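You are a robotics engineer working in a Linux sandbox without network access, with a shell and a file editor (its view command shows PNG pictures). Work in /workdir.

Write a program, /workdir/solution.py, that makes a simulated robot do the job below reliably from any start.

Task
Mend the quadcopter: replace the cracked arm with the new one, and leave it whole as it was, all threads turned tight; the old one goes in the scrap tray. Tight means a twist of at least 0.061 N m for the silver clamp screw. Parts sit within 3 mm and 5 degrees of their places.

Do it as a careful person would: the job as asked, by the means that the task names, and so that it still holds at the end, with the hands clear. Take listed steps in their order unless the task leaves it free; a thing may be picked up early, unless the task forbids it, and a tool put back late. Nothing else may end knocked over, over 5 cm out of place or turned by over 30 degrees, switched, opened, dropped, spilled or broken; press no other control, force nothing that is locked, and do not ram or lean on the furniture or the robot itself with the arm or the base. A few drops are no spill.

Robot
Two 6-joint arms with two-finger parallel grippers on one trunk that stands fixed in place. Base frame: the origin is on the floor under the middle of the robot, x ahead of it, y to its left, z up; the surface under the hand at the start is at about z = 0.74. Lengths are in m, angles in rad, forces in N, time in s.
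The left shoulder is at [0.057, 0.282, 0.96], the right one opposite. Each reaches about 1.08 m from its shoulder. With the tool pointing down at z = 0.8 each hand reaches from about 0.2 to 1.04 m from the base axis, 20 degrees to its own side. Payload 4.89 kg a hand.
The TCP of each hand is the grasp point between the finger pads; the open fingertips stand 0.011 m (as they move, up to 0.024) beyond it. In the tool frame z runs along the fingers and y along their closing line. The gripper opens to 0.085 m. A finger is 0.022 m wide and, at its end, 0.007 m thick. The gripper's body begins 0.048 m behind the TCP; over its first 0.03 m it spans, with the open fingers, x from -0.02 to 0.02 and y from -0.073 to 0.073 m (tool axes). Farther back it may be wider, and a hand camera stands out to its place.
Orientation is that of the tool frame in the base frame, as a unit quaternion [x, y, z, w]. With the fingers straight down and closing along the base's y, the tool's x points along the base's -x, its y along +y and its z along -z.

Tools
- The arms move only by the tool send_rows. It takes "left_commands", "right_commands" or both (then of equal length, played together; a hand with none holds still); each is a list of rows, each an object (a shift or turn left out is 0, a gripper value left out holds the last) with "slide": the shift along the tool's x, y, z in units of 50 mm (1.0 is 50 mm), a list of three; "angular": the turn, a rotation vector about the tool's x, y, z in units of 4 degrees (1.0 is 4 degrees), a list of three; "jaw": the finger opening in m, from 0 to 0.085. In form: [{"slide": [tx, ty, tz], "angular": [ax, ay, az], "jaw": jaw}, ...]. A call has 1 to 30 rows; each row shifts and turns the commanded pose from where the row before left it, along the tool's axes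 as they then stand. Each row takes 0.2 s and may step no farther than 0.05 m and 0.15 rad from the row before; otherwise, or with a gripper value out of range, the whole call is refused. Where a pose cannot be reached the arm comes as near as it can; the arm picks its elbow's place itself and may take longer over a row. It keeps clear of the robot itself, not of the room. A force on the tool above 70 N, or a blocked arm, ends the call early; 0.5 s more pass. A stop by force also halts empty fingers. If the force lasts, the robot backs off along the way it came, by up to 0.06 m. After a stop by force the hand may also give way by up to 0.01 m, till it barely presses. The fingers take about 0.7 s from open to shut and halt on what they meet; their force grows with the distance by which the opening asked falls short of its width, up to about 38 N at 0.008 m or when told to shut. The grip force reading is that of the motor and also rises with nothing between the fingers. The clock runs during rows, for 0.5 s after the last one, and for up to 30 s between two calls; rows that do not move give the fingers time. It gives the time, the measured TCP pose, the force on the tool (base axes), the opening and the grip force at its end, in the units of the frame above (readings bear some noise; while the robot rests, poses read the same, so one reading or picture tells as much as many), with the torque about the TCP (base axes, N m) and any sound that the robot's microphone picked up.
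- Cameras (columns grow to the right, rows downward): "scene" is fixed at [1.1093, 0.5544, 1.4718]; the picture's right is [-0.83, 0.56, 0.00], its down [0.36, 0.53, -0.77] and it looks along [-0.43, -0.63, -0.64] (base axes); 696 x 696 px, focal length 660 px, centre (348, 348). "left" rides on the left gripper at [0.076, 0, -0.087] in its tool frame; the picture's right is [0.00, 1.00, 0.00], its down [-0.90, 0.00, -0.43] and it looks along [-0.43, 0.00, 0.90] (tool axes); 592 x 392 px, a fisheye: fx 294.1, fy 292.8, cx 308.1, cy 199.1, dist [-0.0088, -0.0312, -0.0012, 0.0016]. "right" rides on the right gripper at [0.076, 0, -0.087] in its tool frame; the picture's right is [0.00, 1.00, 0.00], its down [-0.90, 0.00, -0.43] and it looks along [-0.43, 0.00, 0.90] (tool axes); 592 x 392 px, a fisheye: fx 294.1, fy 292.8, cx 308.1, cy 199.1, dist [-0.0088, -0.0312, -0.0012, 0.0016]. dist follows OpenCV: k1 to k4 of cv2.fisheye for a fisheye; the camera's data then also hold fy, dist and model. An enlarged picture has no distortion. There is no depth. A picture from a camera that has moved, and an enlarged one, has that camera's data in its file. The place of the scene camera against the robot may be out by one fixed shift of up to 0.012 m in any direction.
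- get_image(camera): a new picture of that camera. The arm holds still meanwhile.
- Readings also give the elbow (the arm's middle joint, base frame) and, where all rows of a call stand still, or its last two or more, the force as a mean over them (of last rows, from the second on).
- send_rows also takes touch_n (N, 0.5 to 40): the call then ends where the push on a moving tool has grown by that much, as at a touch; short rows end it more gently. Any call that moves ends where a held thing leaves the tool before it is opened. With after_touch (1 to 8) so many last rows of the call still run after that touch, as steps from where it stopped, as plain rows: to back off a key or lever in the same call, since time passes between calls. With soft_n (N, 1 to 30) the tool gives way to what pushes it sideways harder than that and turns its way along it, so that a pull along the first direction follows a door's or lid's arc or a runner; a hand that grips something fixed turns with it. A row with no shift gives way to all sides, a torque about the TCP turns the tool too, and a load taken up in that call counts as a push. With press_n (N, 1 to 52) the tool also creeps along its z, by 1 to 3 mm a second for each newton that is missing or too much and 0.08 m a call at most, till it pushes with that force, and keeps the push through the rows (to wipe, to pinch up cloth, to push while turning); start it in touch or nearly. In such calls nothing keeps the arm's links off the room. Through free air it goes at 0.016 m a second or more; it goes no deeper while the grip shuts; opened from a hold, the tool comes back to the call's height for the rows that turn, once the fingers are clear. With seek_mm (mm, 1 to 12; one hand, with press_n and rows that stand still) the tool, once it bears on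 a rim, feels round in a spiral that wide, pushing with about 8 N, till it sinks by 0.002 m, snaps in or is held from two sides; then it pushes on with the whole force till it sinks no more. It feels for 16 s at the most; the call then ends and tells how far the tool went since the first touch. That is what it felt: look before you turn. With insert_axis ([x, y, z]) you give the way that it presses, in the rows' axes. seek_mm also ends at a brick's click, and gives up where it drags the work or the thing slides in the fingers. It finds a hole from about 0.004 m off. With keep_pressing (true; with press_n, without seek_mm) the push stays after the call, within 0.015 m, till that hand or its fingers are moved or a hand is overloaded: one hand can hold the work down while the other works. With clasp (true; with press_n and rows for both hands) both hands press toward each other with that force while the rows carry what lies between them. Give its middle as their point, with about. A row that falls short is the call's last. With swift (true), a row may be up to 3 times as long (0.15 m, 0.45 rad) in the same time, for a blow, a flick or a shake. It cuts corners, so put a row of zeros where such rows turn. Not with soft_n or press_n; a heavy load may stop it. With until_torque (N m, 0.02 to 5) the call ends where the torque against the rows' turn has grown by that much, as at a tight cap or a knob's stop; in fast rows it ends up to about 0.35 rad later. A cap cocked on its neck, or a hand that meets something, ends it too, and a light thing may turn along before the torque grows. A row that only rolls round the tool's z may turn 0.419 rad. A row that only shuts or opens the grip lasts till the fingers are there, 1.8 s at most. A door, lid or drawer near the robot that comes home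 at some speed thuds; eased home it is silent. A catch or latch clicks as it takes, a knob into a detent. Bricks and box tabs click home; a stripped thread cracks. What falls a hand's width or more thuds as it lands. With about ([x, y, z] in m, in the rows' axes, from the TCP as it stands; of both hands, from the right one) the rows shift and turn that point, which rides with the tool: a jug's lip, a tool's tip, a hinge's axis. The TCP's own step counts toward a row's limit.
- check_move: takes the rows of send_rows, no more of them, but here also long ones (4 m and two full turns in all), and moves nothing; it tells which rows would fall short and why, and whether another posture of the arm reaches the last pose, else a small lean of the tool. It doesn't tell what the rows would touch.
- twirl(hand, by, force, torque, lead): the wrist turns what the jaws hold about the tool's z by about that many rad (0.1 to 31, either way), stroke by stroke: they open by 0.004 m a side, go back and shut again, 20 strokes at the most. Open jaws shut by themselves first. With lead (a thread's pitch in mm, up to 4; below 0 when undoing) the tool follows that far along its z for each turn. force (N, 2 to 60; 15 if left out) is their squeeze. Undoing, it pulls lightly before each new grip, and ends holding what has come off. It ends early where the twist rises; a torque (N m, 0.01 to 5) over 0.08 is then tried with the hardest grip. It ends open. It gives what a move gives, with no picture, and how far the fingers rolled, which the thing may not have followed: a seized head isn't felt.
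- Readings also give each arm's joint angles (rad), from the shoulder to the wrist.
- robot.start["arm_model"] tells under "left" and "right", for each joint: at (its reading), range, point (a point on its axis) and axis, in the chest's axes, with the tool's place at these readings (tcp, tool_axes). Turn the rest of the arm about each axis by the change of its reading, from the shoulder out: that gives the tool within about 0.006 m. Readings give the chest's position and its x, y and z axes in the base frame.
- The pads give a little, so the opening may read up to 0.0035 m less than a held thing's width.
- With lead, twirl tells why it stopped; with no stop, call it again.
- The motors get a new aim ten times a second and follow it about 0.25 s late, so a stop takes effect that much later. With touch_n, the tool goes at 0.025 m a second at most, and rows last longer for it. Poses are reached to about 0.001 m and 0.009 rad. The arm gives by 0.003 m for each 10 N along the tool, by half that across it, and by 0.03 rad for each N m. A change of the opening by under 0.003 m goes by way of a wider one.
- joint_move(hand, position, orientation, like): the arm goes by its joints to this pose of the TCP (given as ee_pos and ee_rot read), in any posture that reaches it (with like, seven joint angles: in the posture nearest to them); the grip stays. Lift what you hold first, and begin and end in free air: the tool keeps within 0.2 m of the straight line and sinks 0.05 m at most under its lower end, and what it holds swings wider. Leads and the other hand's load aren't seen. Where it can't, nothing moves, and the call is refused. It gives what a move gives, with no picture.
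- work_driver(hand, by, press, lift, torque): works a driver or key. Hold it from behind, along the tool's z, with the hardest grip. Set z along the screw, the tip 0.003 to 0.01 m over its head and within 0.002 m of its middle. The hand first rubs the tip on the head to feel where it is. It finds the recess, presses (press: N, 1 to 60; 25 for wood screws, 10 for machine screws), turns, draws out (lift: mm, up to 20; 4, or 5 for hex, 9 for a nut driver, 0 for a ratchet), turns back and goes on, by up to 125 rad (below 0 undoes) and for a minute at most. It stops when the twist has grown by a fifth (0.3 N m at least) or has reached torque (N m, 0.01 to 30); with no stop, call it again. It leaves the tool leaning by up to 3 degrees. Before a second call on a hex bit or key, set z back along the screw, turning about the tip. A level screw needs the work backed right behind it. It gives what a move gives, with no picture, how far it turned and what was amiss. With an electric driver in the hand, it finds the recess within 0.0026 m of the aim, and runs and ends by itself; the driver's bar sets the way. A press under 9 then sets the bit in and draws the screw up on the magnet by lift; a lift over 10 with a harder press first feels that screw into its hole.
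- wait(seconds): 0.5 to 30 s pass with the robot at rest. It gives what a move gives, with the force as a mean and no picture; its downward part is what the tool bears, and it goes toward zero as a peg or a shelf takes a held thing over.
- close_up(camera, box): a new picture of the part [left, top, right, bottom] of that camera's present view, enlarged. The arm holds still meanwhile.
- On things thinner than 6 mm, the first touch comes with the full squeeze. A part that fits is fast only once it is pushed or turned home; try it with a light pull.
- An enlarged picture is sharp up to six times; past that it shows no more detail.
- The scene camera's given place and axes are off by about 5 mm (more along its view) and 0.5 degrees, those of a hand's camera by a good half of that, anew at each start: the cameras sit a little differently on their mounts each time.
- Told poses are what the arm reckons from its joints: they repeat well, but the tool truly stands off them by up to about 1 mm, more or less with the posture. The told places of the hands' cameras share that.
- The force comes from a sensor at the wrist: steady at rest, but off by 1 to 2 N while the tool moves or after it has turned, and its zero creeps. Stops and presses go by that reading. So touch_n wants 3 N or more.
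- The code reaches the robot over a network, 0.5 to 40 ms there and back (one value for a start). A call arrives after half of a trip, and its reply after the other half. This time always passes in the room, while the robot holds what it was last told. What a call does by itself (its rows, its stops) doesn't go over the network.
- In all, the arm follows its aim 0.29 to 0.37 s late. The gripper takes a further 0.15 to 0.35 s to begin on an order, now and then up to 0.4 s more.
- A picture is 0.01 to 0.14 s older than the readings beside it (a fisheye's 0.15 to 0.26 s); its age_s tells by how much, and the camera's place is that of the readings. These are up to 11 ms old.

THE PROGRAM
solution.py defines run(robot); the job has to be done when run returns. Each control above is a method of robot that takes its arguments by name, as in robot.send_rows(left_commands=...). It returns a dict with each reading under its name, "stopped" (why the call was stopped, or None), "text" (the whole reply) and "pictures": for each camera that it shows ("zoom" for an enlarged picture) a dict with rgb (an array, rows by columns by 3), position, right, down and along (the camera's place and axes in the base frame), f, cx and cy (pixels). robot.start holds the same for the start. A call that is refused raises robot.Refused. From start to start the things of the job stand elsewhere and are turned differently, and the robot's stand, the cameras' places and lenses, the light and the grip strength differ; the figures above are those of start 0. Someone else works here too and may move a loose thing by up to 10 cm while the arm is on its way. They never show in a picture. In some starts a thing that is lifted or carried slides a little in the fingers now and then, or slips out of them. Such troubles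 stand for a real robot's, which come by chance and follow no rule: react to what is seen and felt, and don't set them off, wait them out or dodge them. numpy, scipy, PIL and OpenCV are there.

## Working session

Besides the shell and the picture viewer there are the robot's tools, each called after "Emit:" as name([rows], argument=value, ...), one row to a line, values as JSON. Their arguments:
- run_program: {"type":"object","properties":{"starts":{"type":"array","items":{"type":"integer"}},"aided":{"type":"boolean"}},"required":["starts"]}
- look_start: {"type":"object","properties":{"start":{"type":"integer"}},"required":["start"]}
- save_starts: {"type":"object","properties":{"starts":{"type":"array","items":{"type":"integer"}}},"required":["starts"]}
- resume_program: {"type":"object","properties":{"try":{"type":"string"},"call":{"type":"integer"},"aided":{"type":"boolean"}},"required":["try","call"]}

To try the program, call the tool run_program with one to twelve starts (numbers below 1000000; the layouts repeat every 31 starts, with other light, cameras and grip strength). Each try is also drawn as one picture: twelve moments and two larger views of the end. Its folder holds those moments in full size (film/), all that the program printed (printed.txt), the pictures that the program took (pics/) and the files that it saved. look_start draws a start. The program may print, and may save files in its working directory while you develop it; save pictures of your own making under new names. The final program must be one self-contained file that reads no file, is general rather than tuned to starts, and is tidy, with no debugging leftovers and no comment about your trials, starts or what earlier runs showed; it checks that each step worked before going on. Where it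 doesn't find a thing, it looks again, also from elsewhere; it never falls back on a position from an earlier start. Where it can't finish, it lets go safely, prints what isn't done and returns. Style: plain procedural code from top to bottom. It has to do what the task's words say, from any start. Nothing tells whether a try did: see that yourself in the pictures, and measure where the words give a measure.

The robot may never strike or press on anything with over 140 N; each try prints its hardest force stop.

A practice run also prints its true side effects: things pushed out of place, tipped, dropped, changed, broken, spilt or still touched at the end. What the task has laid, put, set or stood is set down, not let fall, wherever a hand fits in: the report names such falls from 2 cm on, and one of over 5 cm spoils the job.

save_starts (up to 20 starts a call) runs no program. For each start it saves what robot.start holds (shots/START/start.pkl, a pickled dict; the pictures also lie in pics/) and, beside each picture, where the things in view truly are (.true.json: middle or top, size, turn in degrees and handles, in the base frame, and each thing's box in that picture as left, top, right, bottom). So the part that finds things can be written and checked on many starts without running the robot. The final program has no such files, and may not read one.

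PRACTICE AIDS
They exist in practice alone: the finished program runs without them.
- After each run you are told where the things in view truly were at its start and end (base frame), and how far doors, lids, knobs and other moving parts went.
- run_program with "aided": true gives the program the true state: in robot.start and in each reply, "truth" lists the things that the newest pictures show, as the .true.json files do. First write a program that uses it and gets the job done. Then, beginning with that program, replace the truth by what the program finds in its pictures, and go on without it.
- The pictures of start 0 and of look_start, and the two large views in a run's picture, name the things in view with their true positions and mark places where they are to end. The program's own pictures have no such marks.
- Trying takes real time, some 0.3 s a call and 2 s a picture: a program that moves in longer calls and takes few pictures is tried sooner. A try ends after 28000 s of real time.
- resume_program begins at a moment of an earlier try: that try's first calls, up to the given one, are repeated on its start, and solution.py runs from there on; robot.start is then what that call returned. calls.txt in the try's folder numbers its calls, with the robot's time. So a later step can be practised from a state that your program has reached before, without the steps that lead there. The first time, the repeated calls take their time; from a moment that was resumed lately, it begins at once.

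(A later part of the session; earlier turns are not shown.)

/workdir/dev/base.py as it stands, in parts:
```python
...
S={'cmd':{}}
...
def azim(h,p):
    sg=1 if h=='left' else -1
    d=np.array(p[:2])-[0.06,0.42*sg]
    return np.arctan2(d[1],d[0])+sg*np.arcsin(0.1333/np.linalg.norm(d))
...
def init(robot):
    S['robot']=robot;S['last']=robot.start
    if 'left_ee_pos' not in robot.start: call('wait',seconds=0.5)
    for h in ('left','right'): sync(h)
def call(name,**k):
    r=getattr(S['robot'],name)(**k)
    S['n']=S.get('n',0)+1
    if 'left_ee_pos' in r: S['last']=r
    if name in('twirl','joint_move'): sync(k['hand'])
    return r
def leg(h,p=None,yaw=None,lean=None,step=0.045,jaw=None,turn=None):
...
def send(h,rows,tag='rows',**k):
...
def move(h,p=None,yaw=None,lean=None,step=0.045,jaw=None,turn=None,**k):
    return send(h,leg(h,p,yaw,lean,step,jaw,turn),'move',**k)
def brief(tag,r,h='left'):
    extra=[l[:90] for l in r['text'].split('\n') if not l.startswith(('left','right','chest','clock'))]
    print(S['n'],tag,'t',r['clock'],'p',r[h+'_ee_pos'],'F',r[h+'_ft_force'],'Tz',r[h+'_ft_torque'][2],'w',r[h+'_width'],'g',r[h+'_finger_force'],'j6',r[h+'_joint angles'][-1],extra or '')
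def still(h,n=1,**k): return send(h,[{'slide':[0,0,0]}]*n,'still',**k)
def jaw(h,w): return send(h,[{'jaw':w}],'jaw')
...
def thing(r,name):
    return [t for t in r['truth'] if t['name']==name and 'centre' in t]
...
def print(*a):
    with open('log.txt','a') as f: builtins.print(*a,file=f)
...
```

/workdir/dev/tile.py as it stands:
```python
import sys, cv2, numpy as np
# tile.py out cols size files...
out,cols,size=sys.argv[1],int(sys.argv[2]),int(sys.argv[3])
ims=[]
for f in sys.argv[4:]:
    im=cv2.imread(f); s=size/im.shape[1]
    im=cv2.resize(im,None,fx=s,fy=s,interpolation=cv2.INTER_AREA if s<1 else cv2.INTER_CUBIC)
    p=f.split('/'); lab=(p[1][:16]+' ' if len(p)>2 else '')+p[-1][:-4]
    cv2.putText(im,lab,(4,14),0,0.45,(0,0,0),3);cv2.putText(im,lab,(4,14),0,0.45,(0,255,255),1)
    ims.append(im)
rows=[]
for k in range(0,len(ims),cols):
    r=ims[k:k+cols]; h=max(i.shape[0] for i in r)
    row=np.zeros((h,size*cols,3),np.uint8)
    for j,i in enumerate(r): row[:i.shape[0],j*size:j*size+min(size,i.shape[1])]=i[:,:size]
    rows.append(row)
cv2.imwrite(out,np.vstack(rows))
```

Emit:
run_program(starts=[0,1,2,4,5,9,11,12,13,17,22,26], aided=true)

```text
start 0: the program ran to its end; ended at 221 s after 144 calls; force stops 0; side effects: none; picture: runs/008_start0/film.png
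truly, at the start (base frame, m): new arm middle [0.625, 0.044, 0.761], turned -56.0 degrees; red arm clamp middle [0.824, 0.054, 0.769], turned 180.0 degrees; silver clamp screw middle [0.837, 0.054, 0.766], turned -135.0 degrees; silver clamp screw middle [0.811, 0.054, 0.766], turned -135.0 degrees; cracked arm middle [0.783, 0.054, 0.772], turned 180.0 degrees; scrap tray top [0.725, -0.176, 0.744], turned -160.0 degrees; scrap tray middle [0.725, -0.176, 0.755], turned -160.0 degrees
truly, at the end (base frame, m): new arm middle [0.783, 0.053, 0.772], turned -180.0 degrees; red arm clamp middle [0.824, 0.053, 0.77], turned -180.0 degrees; silver clamp screw middle [0.837, 0.054, 0.769], turned -29.0 degrees; silver clamp screw middle [0.811, 0.053, 0.769], turned -169.0 degrees; cracked arm middle [0.731, -0.174, 0.765], turned -160.0 degrees; scrap tray top [0.725, -0.176, 0.744], turned -160.0 degrees; long-range quadcopter middle [0.893, 0.054, 0.778], turned -134.0 degrees; yellow hex driver middle [1.045, 0.192, 0.815], turned -135.0 degrees; scrap tray middle [0.725, -0.176, 0.755], turned -160.0 degrees; leaflet middle [1.068, -0.144, 0.873], turned -134.0 degrees

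start 1: the program ran to its end; ended at 210 s after 140 calls; force stops 0; side effects: none; picture: runs/008_start1/film.png
truly, at the start (base frame, m): new arm middle [0.668, -0.058, 0.761], turned 40.0 degrees; red arm clamp middle [0.859, 0.09, 0.769], turned 180.0 degrees; cracked arm middle [0.818, 0.09, 0.772], turned 180.0 degrees; scrap tray top [0.805, -0.21, 0.744], turned 163.0 degrees; scrap tray middle [0.805, -0.21, 0.755], turned 163.0 degrees
truly, at the end (base frame, m): new arm middle [0.819, 0.089, 0.772], turned -180.0 degrees; red arm clamp middle [0.86, 0.089, 0.77], turned -180.0 degrees; silver clamp screw middle [0.873, 0.089, 0.769], turned -105.0 degrees; silver clamp screw middle [0.847, 0.089, 0.769], turned -44.0 degrees; cracked arm middle [0.799, -0.207, 0.765], turned -14.0 degrees; scrap tray top [0.805, -0.21, 0.744], turned 163.0 degrees; long-range quadcopter middle [0.929, 0.09, 0.778], turned -135.0 degrees; yellow hex driver middle [1.081, 0.227, 0.815], turned -135.0 degrees; leaflet middle [1.142, -0.074, 0.873], turned -135.0 degrees; scrap tray middle [0.805, -0.21, 0.755], turned 163.0 degrees

start 2: the program ran to its end; ended at 211 s after 140 calls; force stops 0; side effects: none; picture: runs/008_start2/film.png
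truly, at the start (base frame, m): new arm middle [0.732, -0.048, 0.766], turned -134.0 degrees; red arm clamp middle [0.859, 0.09, 0.769], turned 180.0 degrees; silver clamp screw middle [0.872, 0.09, 0.766], turned -135.0 degrees; silver clamp screw middle [0.846, 0.09, 0.766], turned -135.0 degrees; cracked arm middle [0.818, 0.09, 0.772], turned 180.0 degrees; scrap tray top [0.762, -0.162, 0.744], turned -136.0 degrees; scrap tray middle [0.762, -0.162, 0.755], turned -136.0 degrees
truly, at the end (base frame, m): new arm middle [0.819, 0.09, 0.772], turned -180.0 degrees; red arm clamp middle [0.86, 0.09, 0.77], turned -180.0 degrees; silver clamp screw middle [0.873, 0.09, 0.769], turned -16.0 degrees; silver clamp screw middle [0.847, 0.09, 0.769], turned -35.0 degrees; cracked arm middle [0.769, -0.159, 0.765], turned -135.0 degrees; scrap tray top [0.762, -0.162, 0.744], turned -136.0 degrees; long-range quadcopter middle [0.929, 0.09, 0.778], turned -135.0 degrees; yellow hex driver middle [1.081, 0.227, 0.815], turned -135.0 degrees; scrap tray middle [0.762, -0.162, 0.755], turned -136.0 degrees; leaflet middle [1.071, -0.132, 0.873], turned -135.0 degrees

start 4: the program ran to its end; ended at 295 s after 184 calls; force stops 0; side effects: none; picture: runs/008_start4/film.png
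truly, at the start (base frame, m): new arm middle [0.684, -0.041, 0.761], turned 3.0 degrees; red arm clamp middle [0.859, 0.09, 0.769], turned 180.0 degrees; silver clamp screw middle [0.872, 0.09, 0.766], turned -135.0 degrees; silver clamp screw middle [0.846, 0.09, 0.766], turned -135.0 degrees; cracked arm middle [0.818, 0.09, 0.772], turned 180.0 degrees; scrap tray top [0.776, -0.145, 0.744], turned -139.0 degrees; scrap tray middle [0.776, -0.145, 0.755], turned -139.0 degrees; long-range quadcopter middle [0.928, 0.09, 0.778], turned -135.0 degrees
truly, at the end (base frame, m): new arm middle [0.818, 0.089, 0.772], turned -180.0 degrees; red arm clamp middle [0.859, 0.089, 0.769], turned -179.0 degrees; silver clamp screw middle [0.872, 0.089, 0.766], turned 41.0 degrees; silver clamp screw middle [0.846, 0.089, 0.766], turned 38.0 degrees; cracked arm middle [0.782, -0.142, 0.765], turned -138.0 degrees; scrap tray top [0.776, -0.145, 0.744], turned -139.0 degrees; long-range quadcopter middle [0.928, 0.09, 0.778], turned -135.0 degrees; yellow hex driver middle [1.081, 0.227, 0.815], turned -135.0 degrees; scrap tray middle [0.776, -0.145, 0.755], turned -139.0 degrees; leaflet middle [1.097, -0.134, 0.873], turned -133.0 degrees

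start 5: the program ran to its end; ended at 207 s after 140 calls; force stops 0; side effects: none; picture: runs/008_start5/film.png
truly, at the start (base frame, m): new arm middle [0.638, -0.054, 0.761], turned -176.0 degrees; red arm clamp middle [0.859, 0.019, 0.769], turned 180.0 degrees; silver clamp screw middle [0.872, 0.019, 0.766], turned -135.0 degrees; silver clamp screw middle [0.846, 0.019, 0.766], turned -135.0 degrees; cracked arm middle [0.818, 0.019, 0.772], turned 180.0 degrees; scrap tray top [0.771, -0.216, 0.744], turned -151.0 degrees; scrap tray middle [0.771, -0.216, 0.755], turned -151.0 degrees
truly, at the end (base frame, m): new arm middle [0.819, 0.019, 0.772], turned 180.0 degrees; red arm clamp middle [0.859, 0.018, 0.77], turned 180.0 degrees; silver clamp screw middle [0.872, 0.019, 0.769], turned -72.0 degrees; silver clamp screw middle [0.846, 0.019, 0.769], turned -169.0 degrees; cracked arm middle [0.782, -0.216, 0.765], turned -150.0 degrees; scrap tray top [0.771, -0.216, 0.744], turned -151.0 degrees; long-range quadcopter middle [0.928, 0.019, 0.778], turned -135.0 degrees; yellow hex driver middle [1.08, 0.157, 0.815], turned -135.0 degrees; scrap tray middle [0.771, -0.216, 0.755], turned -151.0 degrees; leaflet middle [1.133, -0.148, 0.873], turned -131.0 degrees

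start 9: the program ran to its end; ended at 154 s after 87 calls; force stops 0; side effects: none; picture: runs/008_start9/film.png
truly, at the start (base frame, m): new arm middle [0.635, -0.092, 0.761], turned 142.0 degrees; red arm clamp middle [0.644, 0.071, 0.769], turned -135.0 degrees; silver clamp screw middle [0.653, 0.08, 0.766], turned -90.0 degrees; silver clamp screw middle [0.635, 0.062, 0.766], turned -90.0 degrees; cracked arm middle [0.615, 0.042, 0.772], turned -135.0 degrees; scrap tray top [0.767, -0.132, 0.744], turned -89.0 degrees; yellow hex driver middle [0.703, 0.325, 0.815], turned -90.0 degrees; long-range quadcopter middle [0.693, 0.12, 0.778], turned -90.0 degrees; leaflet middle [0.954, 0.12, 0.873], turned -88.0 degrees; scrap tray middle [0.767, -0.132, 0.755], turned -89.0 degrees; contact board middle [0.738, 0.595, 0.749], turned 88.0 degrees; white cell collar middle [0.673, 0.595, 0.744], turned -87.0 degrees
truly, at the end (base frame, m): new arm middle [0.635, -0.092, 0.761], turned 141.0 degrees; red arm clamp middle [0.601, 0.106, 0.751], turned -135.0 degrees; silver clamp screw middle [0.61, 0.115, 0.759], turned 115.0 degrees; silver clamp screw middle [0.592, 0.097, 0.759], turned 111.0 degrees; cracked arm middle [0.767, -0.125, 0.765], turned -89.0 degrees; scrap tray top [0.767, -0.132, 0.744], turned -89.0 degrees; long-range quadcopter middle [0.693, 0.12, 0.778], turned -90.0 degrees; scrap tray middle [0.767, -0.132, 0.755], turned -89.0 degrees; yellow hex driver middle [0.703, 0.325, 0.815], turned -90.0 degrees; leaflet middle [0.954, 0.12, 0.873], turned -88.0 degrees

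start 11: the program ran to its end; ended at 146 s after 87 calls; force stops 0; side effects: none; picture: runs/008_start11/film.png
truly, at the start (base frame, m): new arm middle [0.514, -0.175, 0.761], turned -171.0 degrees; red arm clamp middle [0.594, 0.121, 0.769], turned -135.0 degrees; silver clamp screw middle [0.603, 0.13, 0.766], turned -90.0 degrees; silver clamp screw middle [0.585, 0.112, 0.766], turned -90.0 degrees; cracked arm middle [0.565, 0.092, 0.772], turned -135.0 degrees; scrap tray top [0.734, -0.09, 0.744], turned -90.0 degrees; yellow hex driver middle [0.653, 0.375, 0.815], turned -90.0 degrees; long-range quadcopter middle [0.643, 0.17, 0.778], turned -90.0 degrees; contact board middle [0.688, 0.645, 0.749], turned 88.0 degrees; white cell collar middle [0.623, 0.645, 0.744], turned -87.0 degrees; leaflet middle [0.907, 0.174, 0.873], turned -88.0 degrees; scrap tray middle [0.734, -0.09, 0.755], turned -90.0 degrees
truly, at the end (base frame, m): new arm middle [0.515, -0.174, 0.761], turned -170.0 degrees; red arm clamp middle [0.551, 0.156, 0.751], turned -135.0 degrees; silver clamp screw middle [0.56, 0.165, 0.759], turned 116.0 degrees; silver clamp screw middle [0.542, 0.146, 0.759], turned 116.0 degrees; cracked arm middle [0.735, -0.084, 0.765], turned -90.0 degrees; scrap tray top [0.734, -0.09, 0.744], turned -90.0 degrees; long-range quadcopter middle [0.643, 0.17, 0.778], turned -90.0 degrees; scrap tray middle [0.734, -0.09, 0.755], turned -90.0 degrees; yellow hex driver middle [0.653, 0.375, 0.815], turned -90.0 degrees; leaflet middle [0.907, 0.174, 0.873], turned -88.0 degrees

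start 12: the program ran to its end; ended at 149 s after 87 calls; force stops 0; side effects: none; picture: runs/008_start12/film.png
truly, at the start (base frame, m): new arm middle [0.657, -0.077, 0.766], turned -179.0 degrees; red arm clamp middle [0.824, 0.054, 0.769], turned 180.0 degrees; silver clamp screw middle [0.837, 0.054, 0.766], turned -135.0 degrees; silver clamp screw middle [0.811, 0.054, 0.766], turned -135.0 degrees; cracked arm middle [0.783, 0.054, 0.772], turned 180.0 degrees; scrap tray top [0.779, -0.189, 0.744], turned -143.0 degrees; scrap tray middle [0.779, -0.189, 0.755], turned -143.0 degrees; yellow hex driver middle [1.045, 0.192, 0.815], turned -135.0 degrees; long-range quadcopter middle [0.893, 0.054, 0.778], turned -135.0 degrees
truly, at the end (base frame, m): new arm middle [0.634, 0.01, 0.759], turned 161.0 degrees; red arm clamp middle [0.818, 0.109, 0.751], turned -180.0 degrees; silver clamp screw middle [0.831, 0.11, 0.759], turned 48.0 degrees; silver clamp screw middle [0.806, 0.109, 0.759], turned 57.0 degrees; cracked arm middle [0.789, -0.188, 0.765], turned -142.0 degrees; scrap tray top [0.779, -0.189, 0.744], turned -143.0 degrees; long-range quadcopter middle [0.893, 0.054, 0.778], turned -135.0 degrees; scrap tray middle [0.779, -0.189, 0.755], turned -143.0 degrees; yellow hex driver middle [1.045, 0.192, 0.815], turned -135.0 degrees; leaflet middle [1.079, -0.138, 0.873], turned -135.0 degrees

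start 13: the program ran to its end; ended at 206 s after 140 calls; force stops 0; side effects: none; picture: runs/008_start13/film.png
truly, at the start (base frame, m): new arm middle [0.638, -0.128, 0.766], turned -170.0 degrees; red arm clamp middle [0.789, 0.019, 0.769], turned 180.0 degrees; silver clamp screw middle [0.802, 0.019, 0.766], turned -135.0 degrees; silver clamp screw middle [0.776, 0.019, 0.766], turned -135.0 degrees; cracked arm middle [0.748, 0.019, 0.772], turned 180.0 degrees; scrap tray top [0.731, -0.218, 0.744], turned -135.0 degrees; scrap tray middle [0.731, -0.218, 0.755], turned -135.0 degrees; leaflet middle [1.035, -0.174, 0.873], turned -137.0 degrees; long-range quadcopter middle [0.858, 0.019, 0.778], turned -135.0 degrees
truly, at the end (base frame, m): new arm middle [0.748, 0.019, 0.772], turned 179.0 degrees; red arm clamp middle [0.789, 0.019, 0.77], turned 179.0 degrees; silver clamp screw middle [0.802, 0.019, 0.769], turned 175.0 degrees; silver clamp screw middle [0.776, 0.019, 0.769], turned 166.0 degrees; cracked arm middle [0.751, -0.228, 0.763], turned -131.0 degrees; scrap tray top [0.731, -0.218, 0.744], turned -135.0 degrees; long-range quadcopter middle [0.858, 0.019, 0.778], turned -135.0 degrees; yellow hex driver middle [1.01, 0.157, 0.815], turned -135.0 degrees; scrap tray middle [0.731, -0.218, 0.755], turned -135.0 degrees; leaflet middle [1.035, -0.174, 0.873], turned -137.0 degrees

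start 17: the program ran to its end; ended at 151 s after 87 calls; force stops 0; side effects: none; picture: runs/008_start17/film.png
truly, at the start (base frame, m): new arm middle [0.698, -0.036, 0.761], turned -27.0 degrees; red arm clamp middle [0.895, 0.125, 0.769], turned 180.0 degrees; silver clamp screw middle [0.908, 0.125, 0.766], turned -135.0 degrees; silver clamp screw middle [0.882, 0.125, 0.766], turned -135.0 degrees; cracked arm middle [0.854, 0.125, 0.772], turned 180.0 degrees; scrap tray top [0.844, -0.123, 0.744], turned -135.0 degrees; scrap tray middle [0.844, -0.123, 0.755], turned -135.0 degrees
truly, at the end (base frame, m): new arm middle [0.693, -0.034, 0.761], turned -27.0 degrees; red arm clamp middle [0.889, 0.18, 0.751], turned -180.0 degrees; silver clamp screw middle [0.902, 0.181, 0.759], turned 62.0 degrees; silver clamp screw middle [0.876, 0.18, 0.759], turned 61.0 degrees; cracked arm middle [0.856, -0.117, 0.765], turned -135.0 degrees; scrap tray top [0.844, -0.123, 0.744], turned -135.0 degrees; long-range quadcopter middle [0.964, 0.125, 0.778], turned -135.0 degrees; scrap tray middle [0.844, -0.123, 0.755], turned -135.0 degrees; yellow hex driver middle [1.116, 0.263, 0.815], turned -135.0 degrees; leaflet middle [1.11, -0.093, 0.873], turned -135.0 degrees

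start 22: the program ran to its end; ended at 292 s after 184 calls; force stops 0; side effects: none; picture: runs/008_start22/film.png
truly, at the start (base frame, m): new arm middle [0.583, -0.125, 0.761], turned 95.0 degrees; red arm clamp middle [0.644, 0.071, 0.769], turned -135.0 degrees; silver clamp screw middle [0.653, 0.08, 0.766], turned -90.0 degrees; silver clamp screw middle [0.635, 0.062, 0.766], turned -90.0 degrees; cracked arm middle [0.615, 0.042, 0.772], turned -135.0 degrees; scrap tray top [0.758, -0.134, 0.744], turned -101.0 degrees; yellow hex driver middle [0.703, 0.325, 0.815], turned -90.0 degrees; scrap tray middle [0.758, -0.134, 0.755], turned -101.0 degrees; long-range quadcopter middle [0.693, 0.12, 0.778], turned -90.0 degrees; white cell collar middle [0.673, 0.595, 0.744], turned -87.0 degrees; contact board middle [0.738, 0.595, 0.749], turned 88.0 degrees
truly, at the end (base frame, m): new arm middle [0.614, 0.043, 0.772], turned -136.0 degrees; red arm clamp middle [0.643, 0.071, 0.769], turned -136.0 degrees; silver clamp screw middle [0.653, 0.081, 0.766], turned 70.0 degrees; silver clamp screw middle [0.634, 0.063, 0.766], turned 70.0 degrees; cracked arm middle [0.76, -0.128, 0.765], turned -101.0 degrees; scrap tray top [0.758, -0.134, 0.744], turned -101.0 degrees; long-range quadcopter middle [0.693, 0.12, 0.778], turned -91.0 degrees; yellow hex driver middle [0.703, 0.325, 0.815], turned -90.0 degrees; scrap tray middle [0.758, -0.134, 0.755], turned -101.0 degrees; leaflet middle [0.958, 0.11, 0.873], turned -88.0 degrees

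start 26: the program ran to its end; ended at 294 s after 180 calls; force stops 0; side effects: none; picture: runs/008_start26/film.png
truly, at the start (base frame, m): new arm middle [0.78, 0.005, 0.766], turned -63.0 degrees; red arm clamp middle [0.895, 0.125, 0.769], turned 180.0 degrees; silver clamp screw middle [0.908, 0.125, 0.766], turned -135.0 degrees; silver clamp screw middle [0.882, 0.125, 0.766], turned -135.0 degrees; cracked arm middle [0.854, 0.125, 0.772], turned 180.0 degrees; scrap tray top [0.844, -0.123, 0.744], turned -135.0 degrees; scrap tray middle [0.844, -0.123, 0.755], turned -135.0 degrees
truly, at the end (base frame, m): new arm middle [0.854, 0.126, 0.772], turned 179.0 degrees; red arm clamp middle [0.895, 0.125, 0.769], turned 180.0 degrees; silver clamp screw middle [0.908, 0.125, 0.766], turned 51.0 degrees; silver clamp screw middle [0.882, 0.126, 0.766], turned 37.0 degrees; cracked arm middle [0.855, -0.119, 0.765], turned -134.0 degrees; scrap tray top [0.844, -0.123, 0.744], turned -135.0 degrees; long-range quadcopter middle [0.964, 0.125, 0.778], turned -136.0 degrees; yellow hex driver middle [1.116, 0.263, 0.815], turned -135.0 degrees; scrap tray middle [0.844, -0.123, 0.755], turned -135.0 degrees; leaflet middle [1.15, -0.059, 0.873], turned -133.0 degrees
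```

```bash
cd /workdir/runs; for s in 9 11 12 17; do echo == $s; grep -v TRUTH 008_start$s/log.txt | awk '$1>=74 && $1<=84' | sed 's/deg \[[^]]*\]//' | cut -c1-200 | tail -7; done; echo; for s in 0 1 22 4; do echo == $s;  grep -A1 -E "drive|tight" 008_start$s/log.txt | grep -v '^--' | sed -E 's/err.* t /t /; s/ p \[[^]]*\]//; s/.*TRUTH.*red[^ ]* (sil[^ ]*) (sil[^ ]*).*/\1 \2/; s/\[.stopped in row ([0-9]+).*/STOP \1/; s/sil\[[0-9.]*,[-0-9.]*,/[/g' | paste - - | cut -c1-140 | head -$([ $s = 22 ] && echo 30 || echo 7); done
```

```text
== 9
74 rows err [1.  0.8 0.1]  t 139.2 p [0.6125, -0.1363, 0.8687] F [0.6, -0.6, -4.7] Tz -0.09 w 0.0598 g 0.1 j6 3.061 
76 move err [0.5 0.4 0.3]  t 140.6 p [0.6395, -0.0948, 0.8291] F [0.5, -1.4, -4.8] Tz -0.12 w 0.0318 g 0.1 j6 3.005 
78 move err [0.6 0.1 0.7]  t 142.1 p [0.6357, -0.092, 0.7818] F [0.6, -0.9, -4.7] Tz -0.1 w 0.0318 g 0.0 j6 3.005 
79 move err [ 1.1 -0.1  6.1]  t 143.6 p [0.6352, -0.0914, 0.7753] F [0.1, 0.4, 1.3] Tz 0.0 w 0.0318 g 0.0 j6 3.007 ['stopped in row 5 (left hand): the force on the tool changed by as much as was asked
80 jaw err [ 0.  -0.4  2. ]  t 144.9 p [0.6352, -0.0918, 0.7773] F [-1.1, 0.5, 4.6] Tz -0.01 w 0.0 g 20.4 j6 3.005 
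82 rows err [  0.5  -0.1 -80.8]  t 146.1 p [0.6346, -0.0914, 0.7792] F [0.0, -0.3, -0.4] Tz -0.02 w 0.0 g 24.5 j6 3.005 ['stopped in row 3 (left hand): the held thing left the tool; the commanded pose
84 rows err [ 3.  -2.5  8. ]  t 152.0 p [0.6379, 0.0169, 0.818] F [-0.2, 1.6, 4.9] Tz 0.1 w 0.0 g 24.2 j6 -1.925 
== 11
74 rows err [0.1 0.1 0.4]  t 132.6 p [0.5311, -0.2228, 0.869] F [1.4, 0.3, -2.1] Tz -0.06 w 0.0608 g 0.2 j6 -2.241 
76 move err [ 0.2 -0.1 -0.3]  t 134.2 p [0.5193, -0.1743, 0.8285] F [1.4, -0.9, -2.5] Tz -0.07 w 0.0317 g 0.1 j6 -2.276 
78 move err [ 0.1  0.2 -0.4]  t 135.6 p [0.5142, -0.1748, 0.7807] F [1.2, -0.6, -2.2] Tz -0.06 w 0.0317 g 0.0 j6 -2.272 
79 move err [ 0.2 -0.3  0. ]  t 137.2 p [0.5131, -0.1755, 0.7692] F [0.6, -0.7, -0.2] Tz -0.02 w 0.0317 g 0.1 j6 -2.271 
80 jaw err [ 0.3 -0.2  0. ]  t 138.6 p [0.5132, -0.1754, 0.7692] F [0.5, 0.2, 0.0] Tz -0.01 w 0.0161 g 38.0 j6 -2.271 
82 rows err [  1.2   0.3 -26.1]  t 141.0 p [0.5141, -0.1749, 0.8339] F [0.5, 0.4, -0.4] Tz 0.0 w 0.0 g 30.3 j6 -2.251 ['stopped in row 9 (left hand): the held thing left the tool; the commanded pose i
84 rows err [-2.4  0.2 -3.9]  t 144.8 p [0.5825, 0.0696, 0.8061] F [-0.4, 0.1, 0.4] Tz 0.01 w 0.0 g 30.4 j6 -1.986 
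== 12
74 rows err [-0.1 -0.4  0.8]  t 136.2 p [0.6558, -0.1274, 0.8748] F [1.8, 1.5, -0.8] Tz -0.01 w 0.0599 g 0.0 j6 -2.546 
76 move err [-0.5 -0.2  0.2]  t 137.3 p [0.6545, -0.0772, 0.8342] F [0.9, 0.3, -0.9] Tz -0.02 w 0.0321 g 0.1 j6 -2.601 
78 move err [-0.5 -0.1  0.4]  t 139.0 p [0.6545, -0.0771, 0.7864] F [0.9, 0.9, -1.0] Tz -0.03 w 0.0321 g 0.1 j6 -2.599 
79 move err [-0.3 -0.4  0.7]  t 140.7 p [0.6547, -0.0774, 0.7747] F [0.1, -0.2, 0.0] Tz 0.03 w 0.0321 g 0.1 j6 -2.599 
80 jaw err [-0.2 -0.4  0.7]  t 142.1 p [0.6548, -0.0774, 0.7747] F [0.2, -0.7, 0.2] Tz 0.02 w 0.0 g 18.3 j6 -2.599 
82 rows err [-0.4  0.   0.3]  t 144.6 p [0.6546, -0.077, 0.8603] F [0.4, 0.0, -0.4] Tz 0.0 w 0.0 g 18.6 j6 -2.599 
84 rows err [-0.6  0.2  0.3]  t 147.5 p [0.7804, 0.0242, 0.8103] F [0.2, -0.1, -0.3] Tz 0.02 w 0.0 g 18.8 j6 -2.801 
== 17
74 rows err [ 0.3 -0.6  0.3]  t 135.5 p [0.7127, 0.0122, 0.8689] F [0.1, -1.8, -0.5] Tz 0.04 w 0.06 g 0.0 j6 -0.091 
76 move err [ 0.8 -0.3 -0. ]  t 137.4 p [0.6942, -0.034, 0.8288] F [0.5, -2.0, -0.7] Tz 0.04 w 0.032 g 0.0 j6 -0.023 
78 move err [ 0.2  0.5 -0.1]  t 138.9 p [0.6981, -0.0355, 0.781] F [-0.5, -1.8, -0.7] Tz 0.05 w 0.032 g 0.1 j6 -0.024 
79 move err [-0.   0.5 -0.5]  t 140.5 p [0.699, -0.036, 0.7687] F [0.6, -0.3, 0.8] Tz 0.02 w 0.032 g 0.0 j6 -0.024 
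80 jaw err [0.1 0.5 0.5]  t 141.7 p [0.6991, -0.036, 0.7697] F [0.7, -0.2, -0.3] Tz 0.01 w 0.016 g 20.4 j6 -0.024 
82 rows err [-0.3  0.5 -4.5]  t 144.3 p [0.6987, -0.036, 0.8555] F [0.3, 0.8, 0.4] Tz -0.01 w 0.0 g 15.9 j6 -0.021 ['stopped in row 9 (left hand): the held thing left the tool; the commanded pose is n
84 rows err [0.3 0.1 1.1]  t 149.2 p [0.8523, 0.0951, 0.8111] F [1.0, 3.1, 0.1] Tz -0.01 w 0.0 g 15.5 j6 -2.909 

== 0
108 drive t 183.6 F [0.5, -2.2, -5.2] Tz 0.04 w 0.0072 g 38.1 j6 -2.0 	[0.769]/139/0 [0.77]/55/0
112 drive t 191.0 F [0.2, -0.3, -2.2] Tz 0.05 w 0.0081 g 37.7 j6 -0.014 STOP 10	[0.769]/-26/0 [0.77]/55/0
115 tight t 193.4 F [0.5, -1.7, -2.4] Tz 0.03 w 0.0081 g 37.4 j6 -0.019 	[0.769]/-27/0 [0.77]/55/0
117 tight t 194.8 F [0.0, -1.7, -2.3] Tz 0.03 w 0.0081 g 38.1 j6 -0.051 	[0.769]/-29/0 [0.77]/55/0
123 drive t 203.6 F [0.2, -1.6, -2.2] Tz 0.03 w 0.0072 g 38.0 j6 -0.232 STOP 10	[0.769]/-29/0 [0.769]/-120/0
126 tight t 206.0 F [0.4, -1.7, -3.1] Tz 0.04 w 0.0072 g 38.4 j6 -0.257 	[0.769]/-29/0 [0.769]/-121/0
128 tight t 207.4 F [-0.1, -1.8, -3.3] Tz 0.03 w 0.0072 g 37.9 j6 -0.284 	[0.769]/-29/0 [0.769]/-123/0
== 1
108 drive t 181.6 F [4.9, -4.1, 10.9] Tz 0.02 w 0.0 g 21.0 j6 -0.265 STOP 11	[0.769]/-105/0 [0.77]/60/0
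111 tight t 183.9 F [5.3, -3.9, 9.7] Tz -0.05 w 0.0 g 20.7 j6 -0.267 	[0.769]/-105/0 [0.77]/60/0
113 tight t 185.2 F [4.7, -3.9, 10.4] Tz -0.02 w 0.0 g 21.0 j6 -0.297 	[0.769]/-106/0 [0.77]/60/0
119 drive t 193.0 F [1.6, -1.3, 4.9] Tz 0.04 w 0.0 g 21.1 j6 1.672 STOP 6	[0.769]/-106/0 [0.769]/-3/0
122 tight t 195.4 F [1.4, -0.7, 5.6] Tz -0.01 w 0.0 g 20.8 j6 1.672 	[0.769]/-106/0 [0.769]/-4/0
124 tight t 196.7 F [0.7, -1.2, 5.2] Tz 0.0 w 0.0 g 20.6 j6 1.646 	[0.769]/-106/0 [0.769]/-7/0
126 tight t 198.2 F [1.7, -0.4, 5.2] Tz 0.0 w 0.0 g 20.8 j6 1.59 	[0.769]/-106/1 [0.769]/-11/1
== 22
108 drive t 177.1 F [-2.1, 9.9, -6.6] Tz -0.25 w 0.0071 g 41.3 j6 -2.0 	[0.769]/-163/0 [0.77]/114/0
112 drive t 185.2 F [-1.9, 9.8, -7.3] Tz -0.24 w 0.008 g 41.3 j6 -2.0 	[0.768]/-81/0 [0.77]/114/0
116 drive t 193.0 F [-2.2, 9.1, -8.1] Tz -0.25 w 0.0071 g 41.4 j6 -2.0 	[0.768]/16/0 [0.77]/114/0
120 drive t 201.1 F [-2.7, 9.5, -7.3] Tz -0.23 w 0.008 g 42.4 j6 -2.002 	[0.767]/97/0 [0.77]/114/0
124 drive t 209.1 F [-1.4, 9.8, -7.5] Tz -0.25 w 0.0071 g 41.8 j6 -2.0 	[0.767]/-164/0 [0.77]/114/0
128 drive t 216.5 F [-1.4, 7.2, -4.4] Tz -0.09 w 0.0076 g 41.6 j6 -0.15 STOP 11	[0.766]/72/0 [0.77]/113/0
131 tight t 218.7 F [-2.3, 7.0, -4.0] Tz -0.07 w 0.0076 g 41.8 j6 -0.18 	[0.766]/71/0 [0.77]/113/0
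133 tight t 220.0 F [-1.7, 6.8, -4.2] Tz -0.08 w 0.0076 g 41.7 j6 -0.204 	[0.766]/70/0 [0.77]/113/0
139 drive t 229.1 F [-2.3, 10.0, -7.1] Tz -0.27 w 0.0071 g 42.2 j6 -2.0 	[0.766]/71/0 [0.769]/-166/0
143 drive t 237.5 F [-2.2, 10.3, -7.6] Tz -0.23 w 0.008 g 41.4 j6 -2.005 	[0.766]/71/0 [0.768]/-83/0
147 drive t 245.8 F [-2.2, 9.6, -6.6] Tz -0.26 w 0.0071 g 42.0 j6 -2.0 	[0.766]/71/0 [0.768]/13/0
151 drive t 253.9 F [-1.8, 10.6, -7.1] Tz -0.24 w 0.008 g 42.5 j6 -2.004 	[0.766]/71/0 [0.767]/95/0
155 drive t 261.9 F [-2.2, 10.2, -7.0] Tz -0.24 w 0.0071 g 41.9 j6 -2.005 	[0.766]/71/0 [0.767]/-167/0
159 drive t 270.6 F [-2.2, 10.4, -7.8] Tz -0.26 w 0.0071 g 41.5 j6 -1.998 	[0.766]/70/0 [0.766]/72/0
163 drive t 276.6 F [0.3, -0.9, 0.4] Tz -0.01 w 0.008 g 41.9 j6 2.829 STOP 3	[0.766]/70/0 [0.766]/72/0
166 tight t 278.8 F [0.2, -0.2, 0.0] Tz 0.08 w 0.008 g 41.9 j6 2.806 	[0.766]/70/0 [0.766]/72/0
168 tight t 280.1 F [0.1, -0.2, 0.4] Tz 0.07 w 0.008 g 41.5 j6 2.775 	[0.766]/70/0 [0.766]/71/0
170 tight t 281.3 F [-0.1, -0.9, 0.4] Tz 0.06 w 0.008 g 41.3 j6 2.724 	[0.766]/70/0 [0.766]/71/0
172 tight t 282.5 F [0.2, -0.6, 0.1] Tz 0.04 w 0.008 g 41.2 j6 2.672 	[0.766]/70/0 [0.766]/71/0
174 tight t 284.2 F [-0.9, -0.3, -0.2] Tz 0.01 w 0.008 g 41.2 j6 2.573 	[0.766]/70/0 [0.766]/71/0
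176 tight t 285.8 F [0.2, 0.1, 0.1] Tz -0.02 w 0.008 g 42.0 j6 2.473 	[0.766]/70/0 [0.766]/71/0
178 tight t 287.7 F [-0.3, 0.6, -0.1] Tz -0.09 w 0.0076 g 41.7 j6 2.271 	[0.766]/70/0 [0.766]/71/0
180 tight t 290.1 F [-0.3, 0.9, -0.6] Tz 0.06 w 0.0076 g 42.3 j6 1.977 	[0.766]/70/0 [0.766]/70/0
== 4
108 drive t 179.0 F [-3.0, -0.2, -7.7] Tz -0.16 w 0.0073 g 20.7 j6 -2.0 	[0.769]/142/0 [0.77]/60/0
112 drive t 187.2 F [-3.8, -0.5, -7.7] Tz -0.14 w 0.008 g 20.4 j6 -2.002 	[0.768]/-138/0 [0.77]/60/0
116 drive t 195.5 F [-3.7, -0.5, -4.8] Tz -0.13 w 0.0073 g 20.9 j6 -2.005 	[0.768]/-39/0 [0.77]/60/0
120 drive t 204.0 F [-4.0, -0.8, -8.1] Tz -0.13 w 0.008 g 20.9 j6 -2.002 	[0.767]/43/0 [0.77]/60/0
124 drive t 212.1 F [-2.9, -0.4, -5.0] Tz -0.13 w 0.0073 g 20.8 j6 -2.002 	[0.767]/141/0 [0.77]/60/0
128 drive t 220.8 F [-4.6, -0.3, -5.5] Tz -0.1 w 0.008 g 20.2 j6 -2.004 	[0.766]/42/0 [0.77]/60/0
132 drive t 227.3 F [0.5, -0.4, -0.2] Tz -0.02 w 0.0073 g 19.9 j6 2.508 STOP 4	[0.766]/42/0 [0.77]/60/0
```

```bash
cd /workdir/runs; grep -v TRUTH 008_start1/log.txt | awk '$1>=99 && $1<=108' | sed 's/deg \[[^]]*\]//' | cut -c1-150;  for s in 4 26; do echo == $s;  grep -A1 -E "drive|tight" 008_start$s/log.txt | grep -v '^--' | sed -E 's/err.* t /t /; s/ p \[[^]]*\]//; s/.*TRUTH.*red[^ ]* (sil[^ ]*) (sil[^ ]*).*/\1 \2/; s/\[.stopped in row ([0-9]+).*/STOP \1/; s/sil\[[0-9.]*,[-0-9.]*,/[/g' | paste - - | cut -c1-140 | tail -10; done
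echo; for d in 008*; do echo $d $(grep -E "undo|back" $d/log.txt | head -7| sed -E 's/.* F \[([^]]*)\] Tz ([^ ]*) w ([^ ]*) g ([^ ]*).*/\2(\4)/') $(grep -E "undo|back" $d/log.txt | head -2| sed -E 's/.* F (\[[^]]*\]).*/\1/') $(grep -E "lean|inhand" $d/log.txt); done; grep -hE "thud|click|crack|sound|heard" 008*/log.txt | cut -c1-300 | head; grep -h "left the tool" 008*/log.txt | sed 's/.*j6//' | cut -c1-300
```

```text
100 move err [-0.2 -0.1  8.6]  t 170.1 p [0.8588, 0.0899, 0.7946] F [-0.4, -1.1, -0.9] Tz -0.04 w 0.016 g 31.3 j6 -2.906 ['stopped in row 9 (left hand
102 jaw err [-0.2 -0.1  0.2]  t 171.4 p [0.8588, 0.0899, 0.7948] F [-0.2, -1.4, -0.5] Tz -0.04 w 0.0257 g 0.0 j6 -2.906 
103 move err [-0.3 -0.  -0.6]  t 172.8 p [0.8587, 0.09, 0.8244] F [0.2, -1.2, -0.5] Tz -0.01 w 0.0257 g 0.1 j6 -2.906 
105 rows err [-0.8  0.1 -1. ]  t 177.5 p [0.8712, 0.0901, 0.8025] F [-7.3, 3.7, -12.3] Tz 0.03 w 0.0137 g 0.1 j6 2.848 
107 jaw err [-0.9 -0.4  0.6]  t 179.0 p [0.8711, 0.0896, 0.8041] F [-7.7, 3.1, -11.3] Tz 0.03 w 0.007 g 30.2 j6 2.848 
108 drive err [-0.1  0.5  2.4]  t 181.6 p [0.8719, 0.0905, 0.8052] F [4.9, -4.1, 10.9] Tz 0.02 w 0.0 g 21.0 j6 -0.265 ['stopped in row 11 (left hand):
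== 4
159 drive t 271.3 F [-4.0, 0.0, -7.8] Tz -0.15 w 0.0073 g 20.9 j6 -1.997 	[0.766]/41/0 [0.767]/141/0
163 drive t 278.5 F [-1.5, -0.5, -4.2] Tz -0.03 w 0.0075 g 20.9 j6 0.291 STOP 9	[0.766]/41/0 [0.766]/40/0
166 tight t 280.7 F [-2.2, 0.0, -4.0] Tz -0.03 w 0.0075 g 21.0 j6 0.265 	[0.766]/41/0 [0.766]/40/0
168 tight t 282.0 F [-1.7, -0.3, -4.1] Tz -0.01 w 0.0075 g 20.8 j6 0.234 	[0.766]/41/0 [0.766]/39/0
170 tight t 283.2 F [-1.5, -0.5, -4.0] Tz -0.03 w 0.0075 g 20.7 j6 0.183 	[0.766]/41/0 [0.766]/39/0
172 tight t 284.5 F [-2.2, -0.4, -4.2] Tz -0.03 w 0.008 g 21.0 j6 0.134 	[0.766]/41/0 [0.766]/38/0
174 tight t 285.9 F [-2.0, -0.1, -4.6] Tz -0.04 w 0.008 g 20.5 j6 0.035 	[0.766]/41/0 [0.766]/38/0
176 tight t 287.6 F [-1.9, -0.3, -4.5] Tz -0.05 w 0.008 g 20.7 j6 -0.068 	[0.766]/41/0 [0.766]/38/0
178 tight t 289.6 F [-2.5, -0.4, -5.0] Tz -0.09 w 0.008 g 20.7 j6 -0.265 	[0.766]/41/0 [0.766]/38/0
180 tight t 292.1 F [-3.0, -0.2, -5.4] Tz -0.13 w 0.0075 g 20.8 j6 -0.565 	[0.766]/41/0 [0.766]/38/0
== 26
155 drive t 269.9 F [-0.2, -1.7, 3.7] Tz -0.06 w 0.0079 g 24.4 j6 -1.986 	[0.766]/51/0 [0.767]/107/0
159 drive t 276.9 F [0.1, -0.8, 1.3] Tz -0.05 w 0.0073 g 25.1 j6 1.606 STOP 5	[0.766]/51/0 [0.766]/50/0
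162 tight t 279.4 F [-0.7, 0.2, 1.0] Tz 0.01 w 0.0073 g 24.7 j6 1.59 	[0.766]/51/0 [0.766]/50/0
164 tight t 280.7 F [-0.3, 0.5, 0.5] Tz 0.03 w 0.0073 g 25.0 j6 1.559 	[0.766]/51/0 [0.766]/50/0
166 tight t 282.2 F [-1.6, 1.1, 3.6] Tz 0.02 w 0.0073 g 24.3 j6 1.508 	[0.766]/51/0 [0.766]/48/0
168 tight t 283.8 F [-0.8, 0.5, 3.6] Tz 0.03 w 0.0073 g 24.5 j6 1.459 	[0.766]/51/0 [0.766]/46/0
170 tight t 285.5 F [-0.6, 0.4, 4.5] Tz 0.05 w 0.0073 g 25.0 j6 1.358 	[0.766]/51/0 [0.766]/41/0
172 tight t 287.2 F [-1.6, -0.6, 3.4] Tz 0.05 w 0.0076 g 24.6 j6 1.257 	[0.766]/51/0 [0.766]/38/0
174 tight t 289.2 F [-1.3, 0.7, 4.3] Tz 0.03 w 0.0079 g 25.1 j6 1.056 	[0.766]/51/0 [0.766]/37/0
176 tight t 291.7 F [-1.2, -0.1, 4.0] Tz 0.01 w 0.0079 g 24.6 j6 0.759 	[0.766]/51/0 [0.766]/37/0

008_start0 -0.04(37.5) 0.02(0.2) -0.05(38.0) 0.02(0.0) -0.03(37.9) 0.02(0.0) -0.03(38.0) [1.6, 1.0, 2.2] [0.7, -1.0, -2.4] lean 0.0 inhand [ 1.22464680e-19 -1.49975978e-35 -0.00000000e+00]
008_start1 0.0(30.8) -0.02(0.0) 0.0(31.0) -0.04(0.0) 0.0(30.4) -0.02(0.0) 0.02(30.8) [-3.1, 1.7, -6.0] [4.2, -2.2, 5.9] lean 18.0 inhand [ 1.22464680e-19 -1.49975978e-35 -0.00000000e+00]
008_start11 0.21(37.5) -0.2(0.0) 0.19(37.9) -0.2(0.1) 0.18(38.0) -0.19(0.1) 0.19(38.2) [-4.3, -1.4, 9.3] [3.2, -0.2, -9.4] lean 0.0 inhand [ 0.15806103 0.15806103 -0. ]
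008_start12 -0.04(22.9) 0.05(0.1) -0.04(23.2) 0.05(0.0) -0.07(22.8) 0.04(0.1) -0.04(22.7) [2.6, -6.5, 1.8] [-2.5, 4.6, -2.3] lean 10.0 inhand [ 1.49000000e-01 -1.82472373e-17 -0.00000000e+00]
008_start13 -0.02(37.6) 0.02(0.0) -0.05(37.5) 0.01(0.0) -0.04(37.2) 0.01(0.0) -0.03(37.1) [3.2, -4.2, 1.9] [-4.0, 3.6, 0.3] lean 6.000000000000001 inhand [ 1.0000000e-03 -1.2246468e-19 -0.0000000e+00]
008_start17 0.03(20.8) -0.02(0.2) 0.02(21.0) -0.03(0.1) 0.02(21.2) -0.02(0.2) 0.02(20.8) [0.8, -3.5, 0.9] [0.4, 4.2, -0.5] lean 13.0 inhand [ 1.61000000e-01 -1.97168135e-17 -0.00000000e+00]
008_start2 -0.25(43.7) 0.25(0.0) -0.25(43.1) 0.24(0.1) -0.25(43.6) 0.22(0.1) -0.25(43.7) [0.2, 2.3, -5.0] [0.3, -3.5, 4.4] lean 3.0000000000000004 inhand [-1.69953884e-33 2.08133480e-49 0.00000000e+00]
008_start22 0.11(41.9) -0.14(0.1) 0.12(42.2) -0.14(0.1) 0.13(42.2) -0.14(0.1) 0.12(41.8) [1.0, -5.6, 3.8] [-2.1, 5.6, -4.1] lean 0.0 inhand [ 6.10299959e-05 6.10299959e-05 -0.00000000e+00]
008_start26 0.04(24.7) -0.04(0.1) 0.02(25.0) -0.02(0.2) 0.03(24.8) -0.02(0.0) 0.04(24.3) [0.6, 0.8, 1.2] [1.6, -1.4, 1.7] lean 13.0 inhand [ 1.0000000e-03 -1.2246468e-19 -0.0000000e+00]
008_start4 0.07(20.6) -0.09(0.0) 0.06(21.0) -0.05(0.1) 0.07(21.1) -0.07(0.0) 0.08(21.3) [1.9, -0.4, 4.3] [-2.2, -0.4, -4.1] lean 3.0000000000000004 inhand [ 1.0000000e-03 -1.2246468e-19 -0.0000000e+00]
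008_start5 -0.05(36.5) 0.04(0.1) -0.04(36.9) 0.04(0.0) -0.05(36.0) 0.05(0.1) -0.05(36.7) [-1.9, -2.0, 1.1] [0.8, 1.9, -1.3] lean 13.0 inhand [-4.24884710e-34 5.20333701e-50 0.00000000e+00]
008_start9 -0.05(31.2) 0.02(0.1) -0.04(30.6) 0.04(0.0) -0.06(30.8) 0.05(0.0) -0.05(30.8) [0.5, -0.6, -1.8] [0.1, 0.8, 3.4] lean 0.0 inhand [ 0.05706103 0.05706103 -0. ]
 -0.265 ['stopped in row 11 (left hand): the held thing left the tool; the commanded pose is now the']
 1.672 ['stopped in row 6 (left hand): the held thing left the tool; the commanded pose is now the ']
 -2.251 ['stopped in row 9 (left hand): the held thing left the tool; the commanded pose is now the ']
 -0.021 ['stopped in row 9 (left hand): the held thing left the tool; the commanded pose is now the ']
 3.005 ['stopped in row 3 (left hand): the held thing left the tool; the commanded pose is now the ']
```

```bash
cd /workdir; R=runs/008_start; python3 dev/tile.py dev/t.png 6 300 ${R}1/k106_pre.png ${R}1/k109_drive.png ${R}9/k077_new.png ${R}2/k077_new.png ${R}13/k077_new.png ${R}26/k077_new.png ${R}0/k085_seat.png ${R}0/k087_newheld.png ${R}1/k087_newheld.png ${R}4/k083_newheld.png ${R}5/k083_newheld.png ${R}13/k083_newheld.png ${R}1/k0*_tray.png ${R}1/k0*_intray.png ${R}13/k0*_tray.png ${R}13/k0*_intray.png ${R}13/k0*_left.png ${R}26/k0*_newwide.png
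```

```text
(no output)
```

View /workdir/dev/t.png

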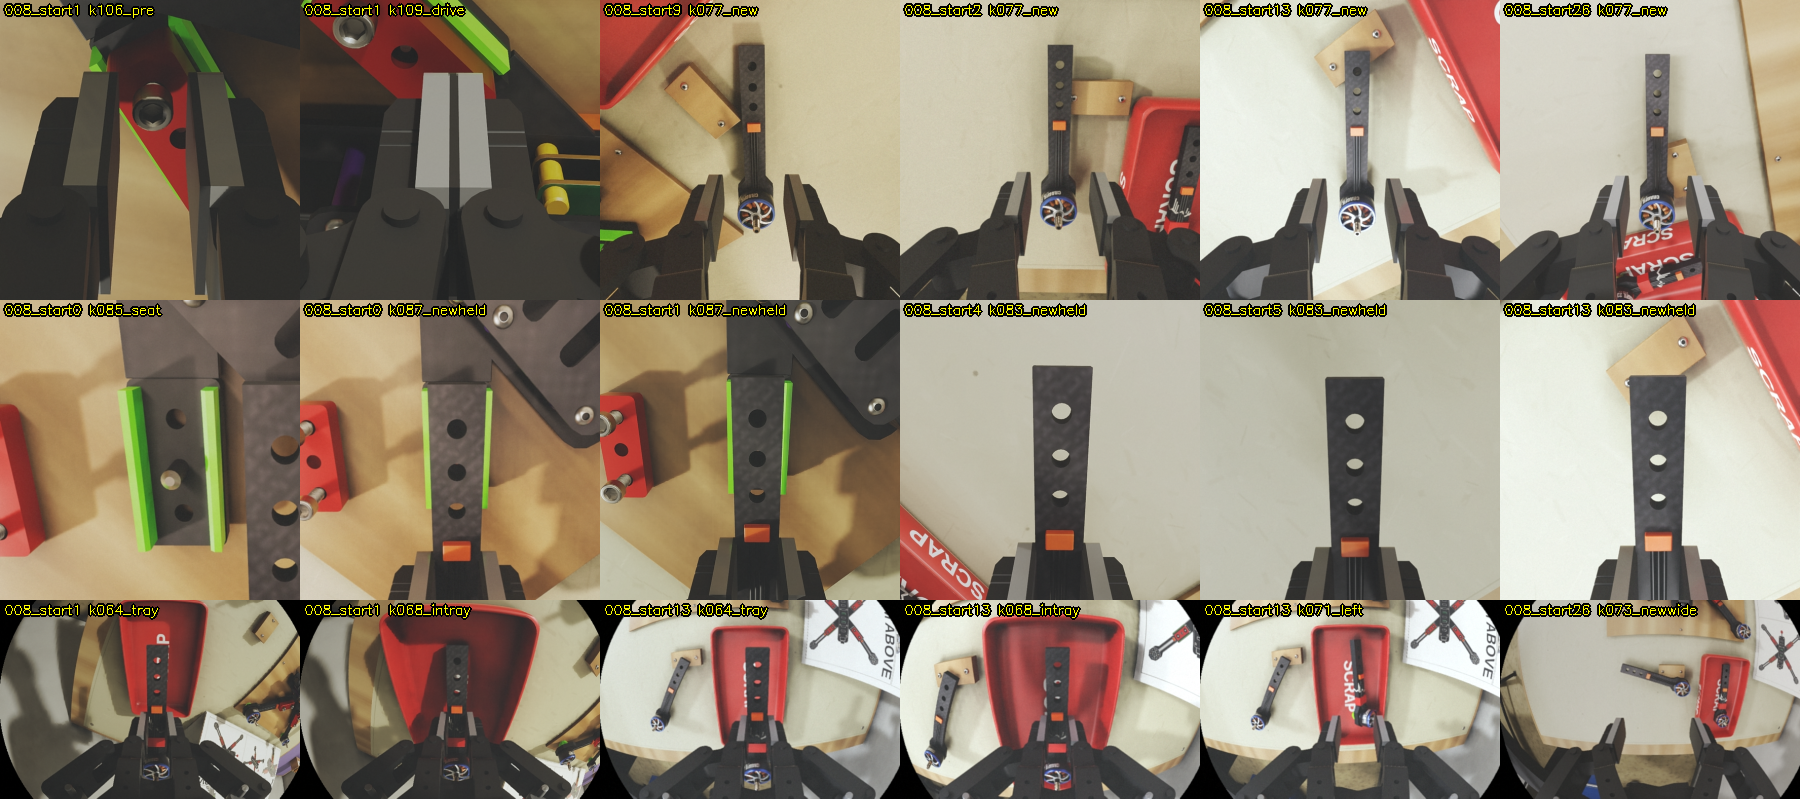

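```bash
cd /workdir; cat dev/base.py > solution.py; cat >> solution.py <<'E'
def run(robot):
    init(robot); h='left'
    t=thing(robot.start,'red arm clamp')[0]; c=np.array(t['centre']); c[2]=0.78; a=np.radians(t['yaw']); u=np.array([np.cos(a),np.sin(a),0])
    s=c+u*0.013; mid=azim(h,s); D=[]
    def rec(tag,r,n=1):
        T=[r['left_ft_torque'][2]]+[still(h)['left_ft_torque'][2] for i in range(n)]
        q=call('close_up',camera=h,box=[248,190,368,310]); sc=sorted(thing(q,'silver clamp screw'),key=lambda t:np.linalg.norm(np.array(t['centre'])[:2]-s[:2]))
        D.append(dict(tag=tag,j=r['left_joint angles'][-1],T=T,w=r['left_width'],g=r['left_finger_force'],yaw=sc[0]['yaw'] if sc else np.nan,cy=[x['yaw'] for x in thing(q,'red arm clamp')],stop=r['stopped'],z=r['left_ee_pos'][2],F=r['left_ft_force'])); pickle.dump(D,open('D.pkl','wb'))
    move('right',[0.35,-0.55,1.05])
    send(h,leg(h,s+Z*0.04,mid+1.0,(0,0,0),jaw=0.014)+leg(h,s+Z*0.020,step=0.007))
    rec('shut',jaw(h,0.0))
    y=mid+1.0
    for i in range(22):
        y+=0.06; rec('undo',move(h,None,y),0)
    for i in range(50):
        y-=0.04; rec('slow',move(h,None,y))
    for sp in (0.05,0.15,0.41):
        send(h,[{'jaw':0.013}]+leg(h,None,mid+1.2)+[{'jaw':0.0}])
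        rec(f'fast{sp}',move(h,None,mid-1.0,turn=max(sp,0.075)),0)
    for th in (0.06,0.08,0.1,0.12,0.14,0.17,0.2):
        send(h,[{'jaw':0.013}]+leg(h,None,mid+0.8)+leg(h,None,mid+0.6)); rec('ref',jaw(h,0.0))
        rec(f'until{th}',move(h,None,mid-0.6,turn=0.08,until_torque=th),0); S['cmd'][h]=(s+Z*0.02,)+S['cmd'][h][1:]
    send(h,[{'jaw':0.013}]+leg(h,None,mid)+[{'jaw':0.0}]+leg(h,None,mid+2)+[{'jaw':0.013}]+leg(h,None,mid))
    r=call('twirl',hand=h,by=6,force=40,lead=0.8,torque=0.09); brief('twirl',r); print(r['text'][-300:]); rec('twirl',r,0)
E
```

```text
(no output)
```

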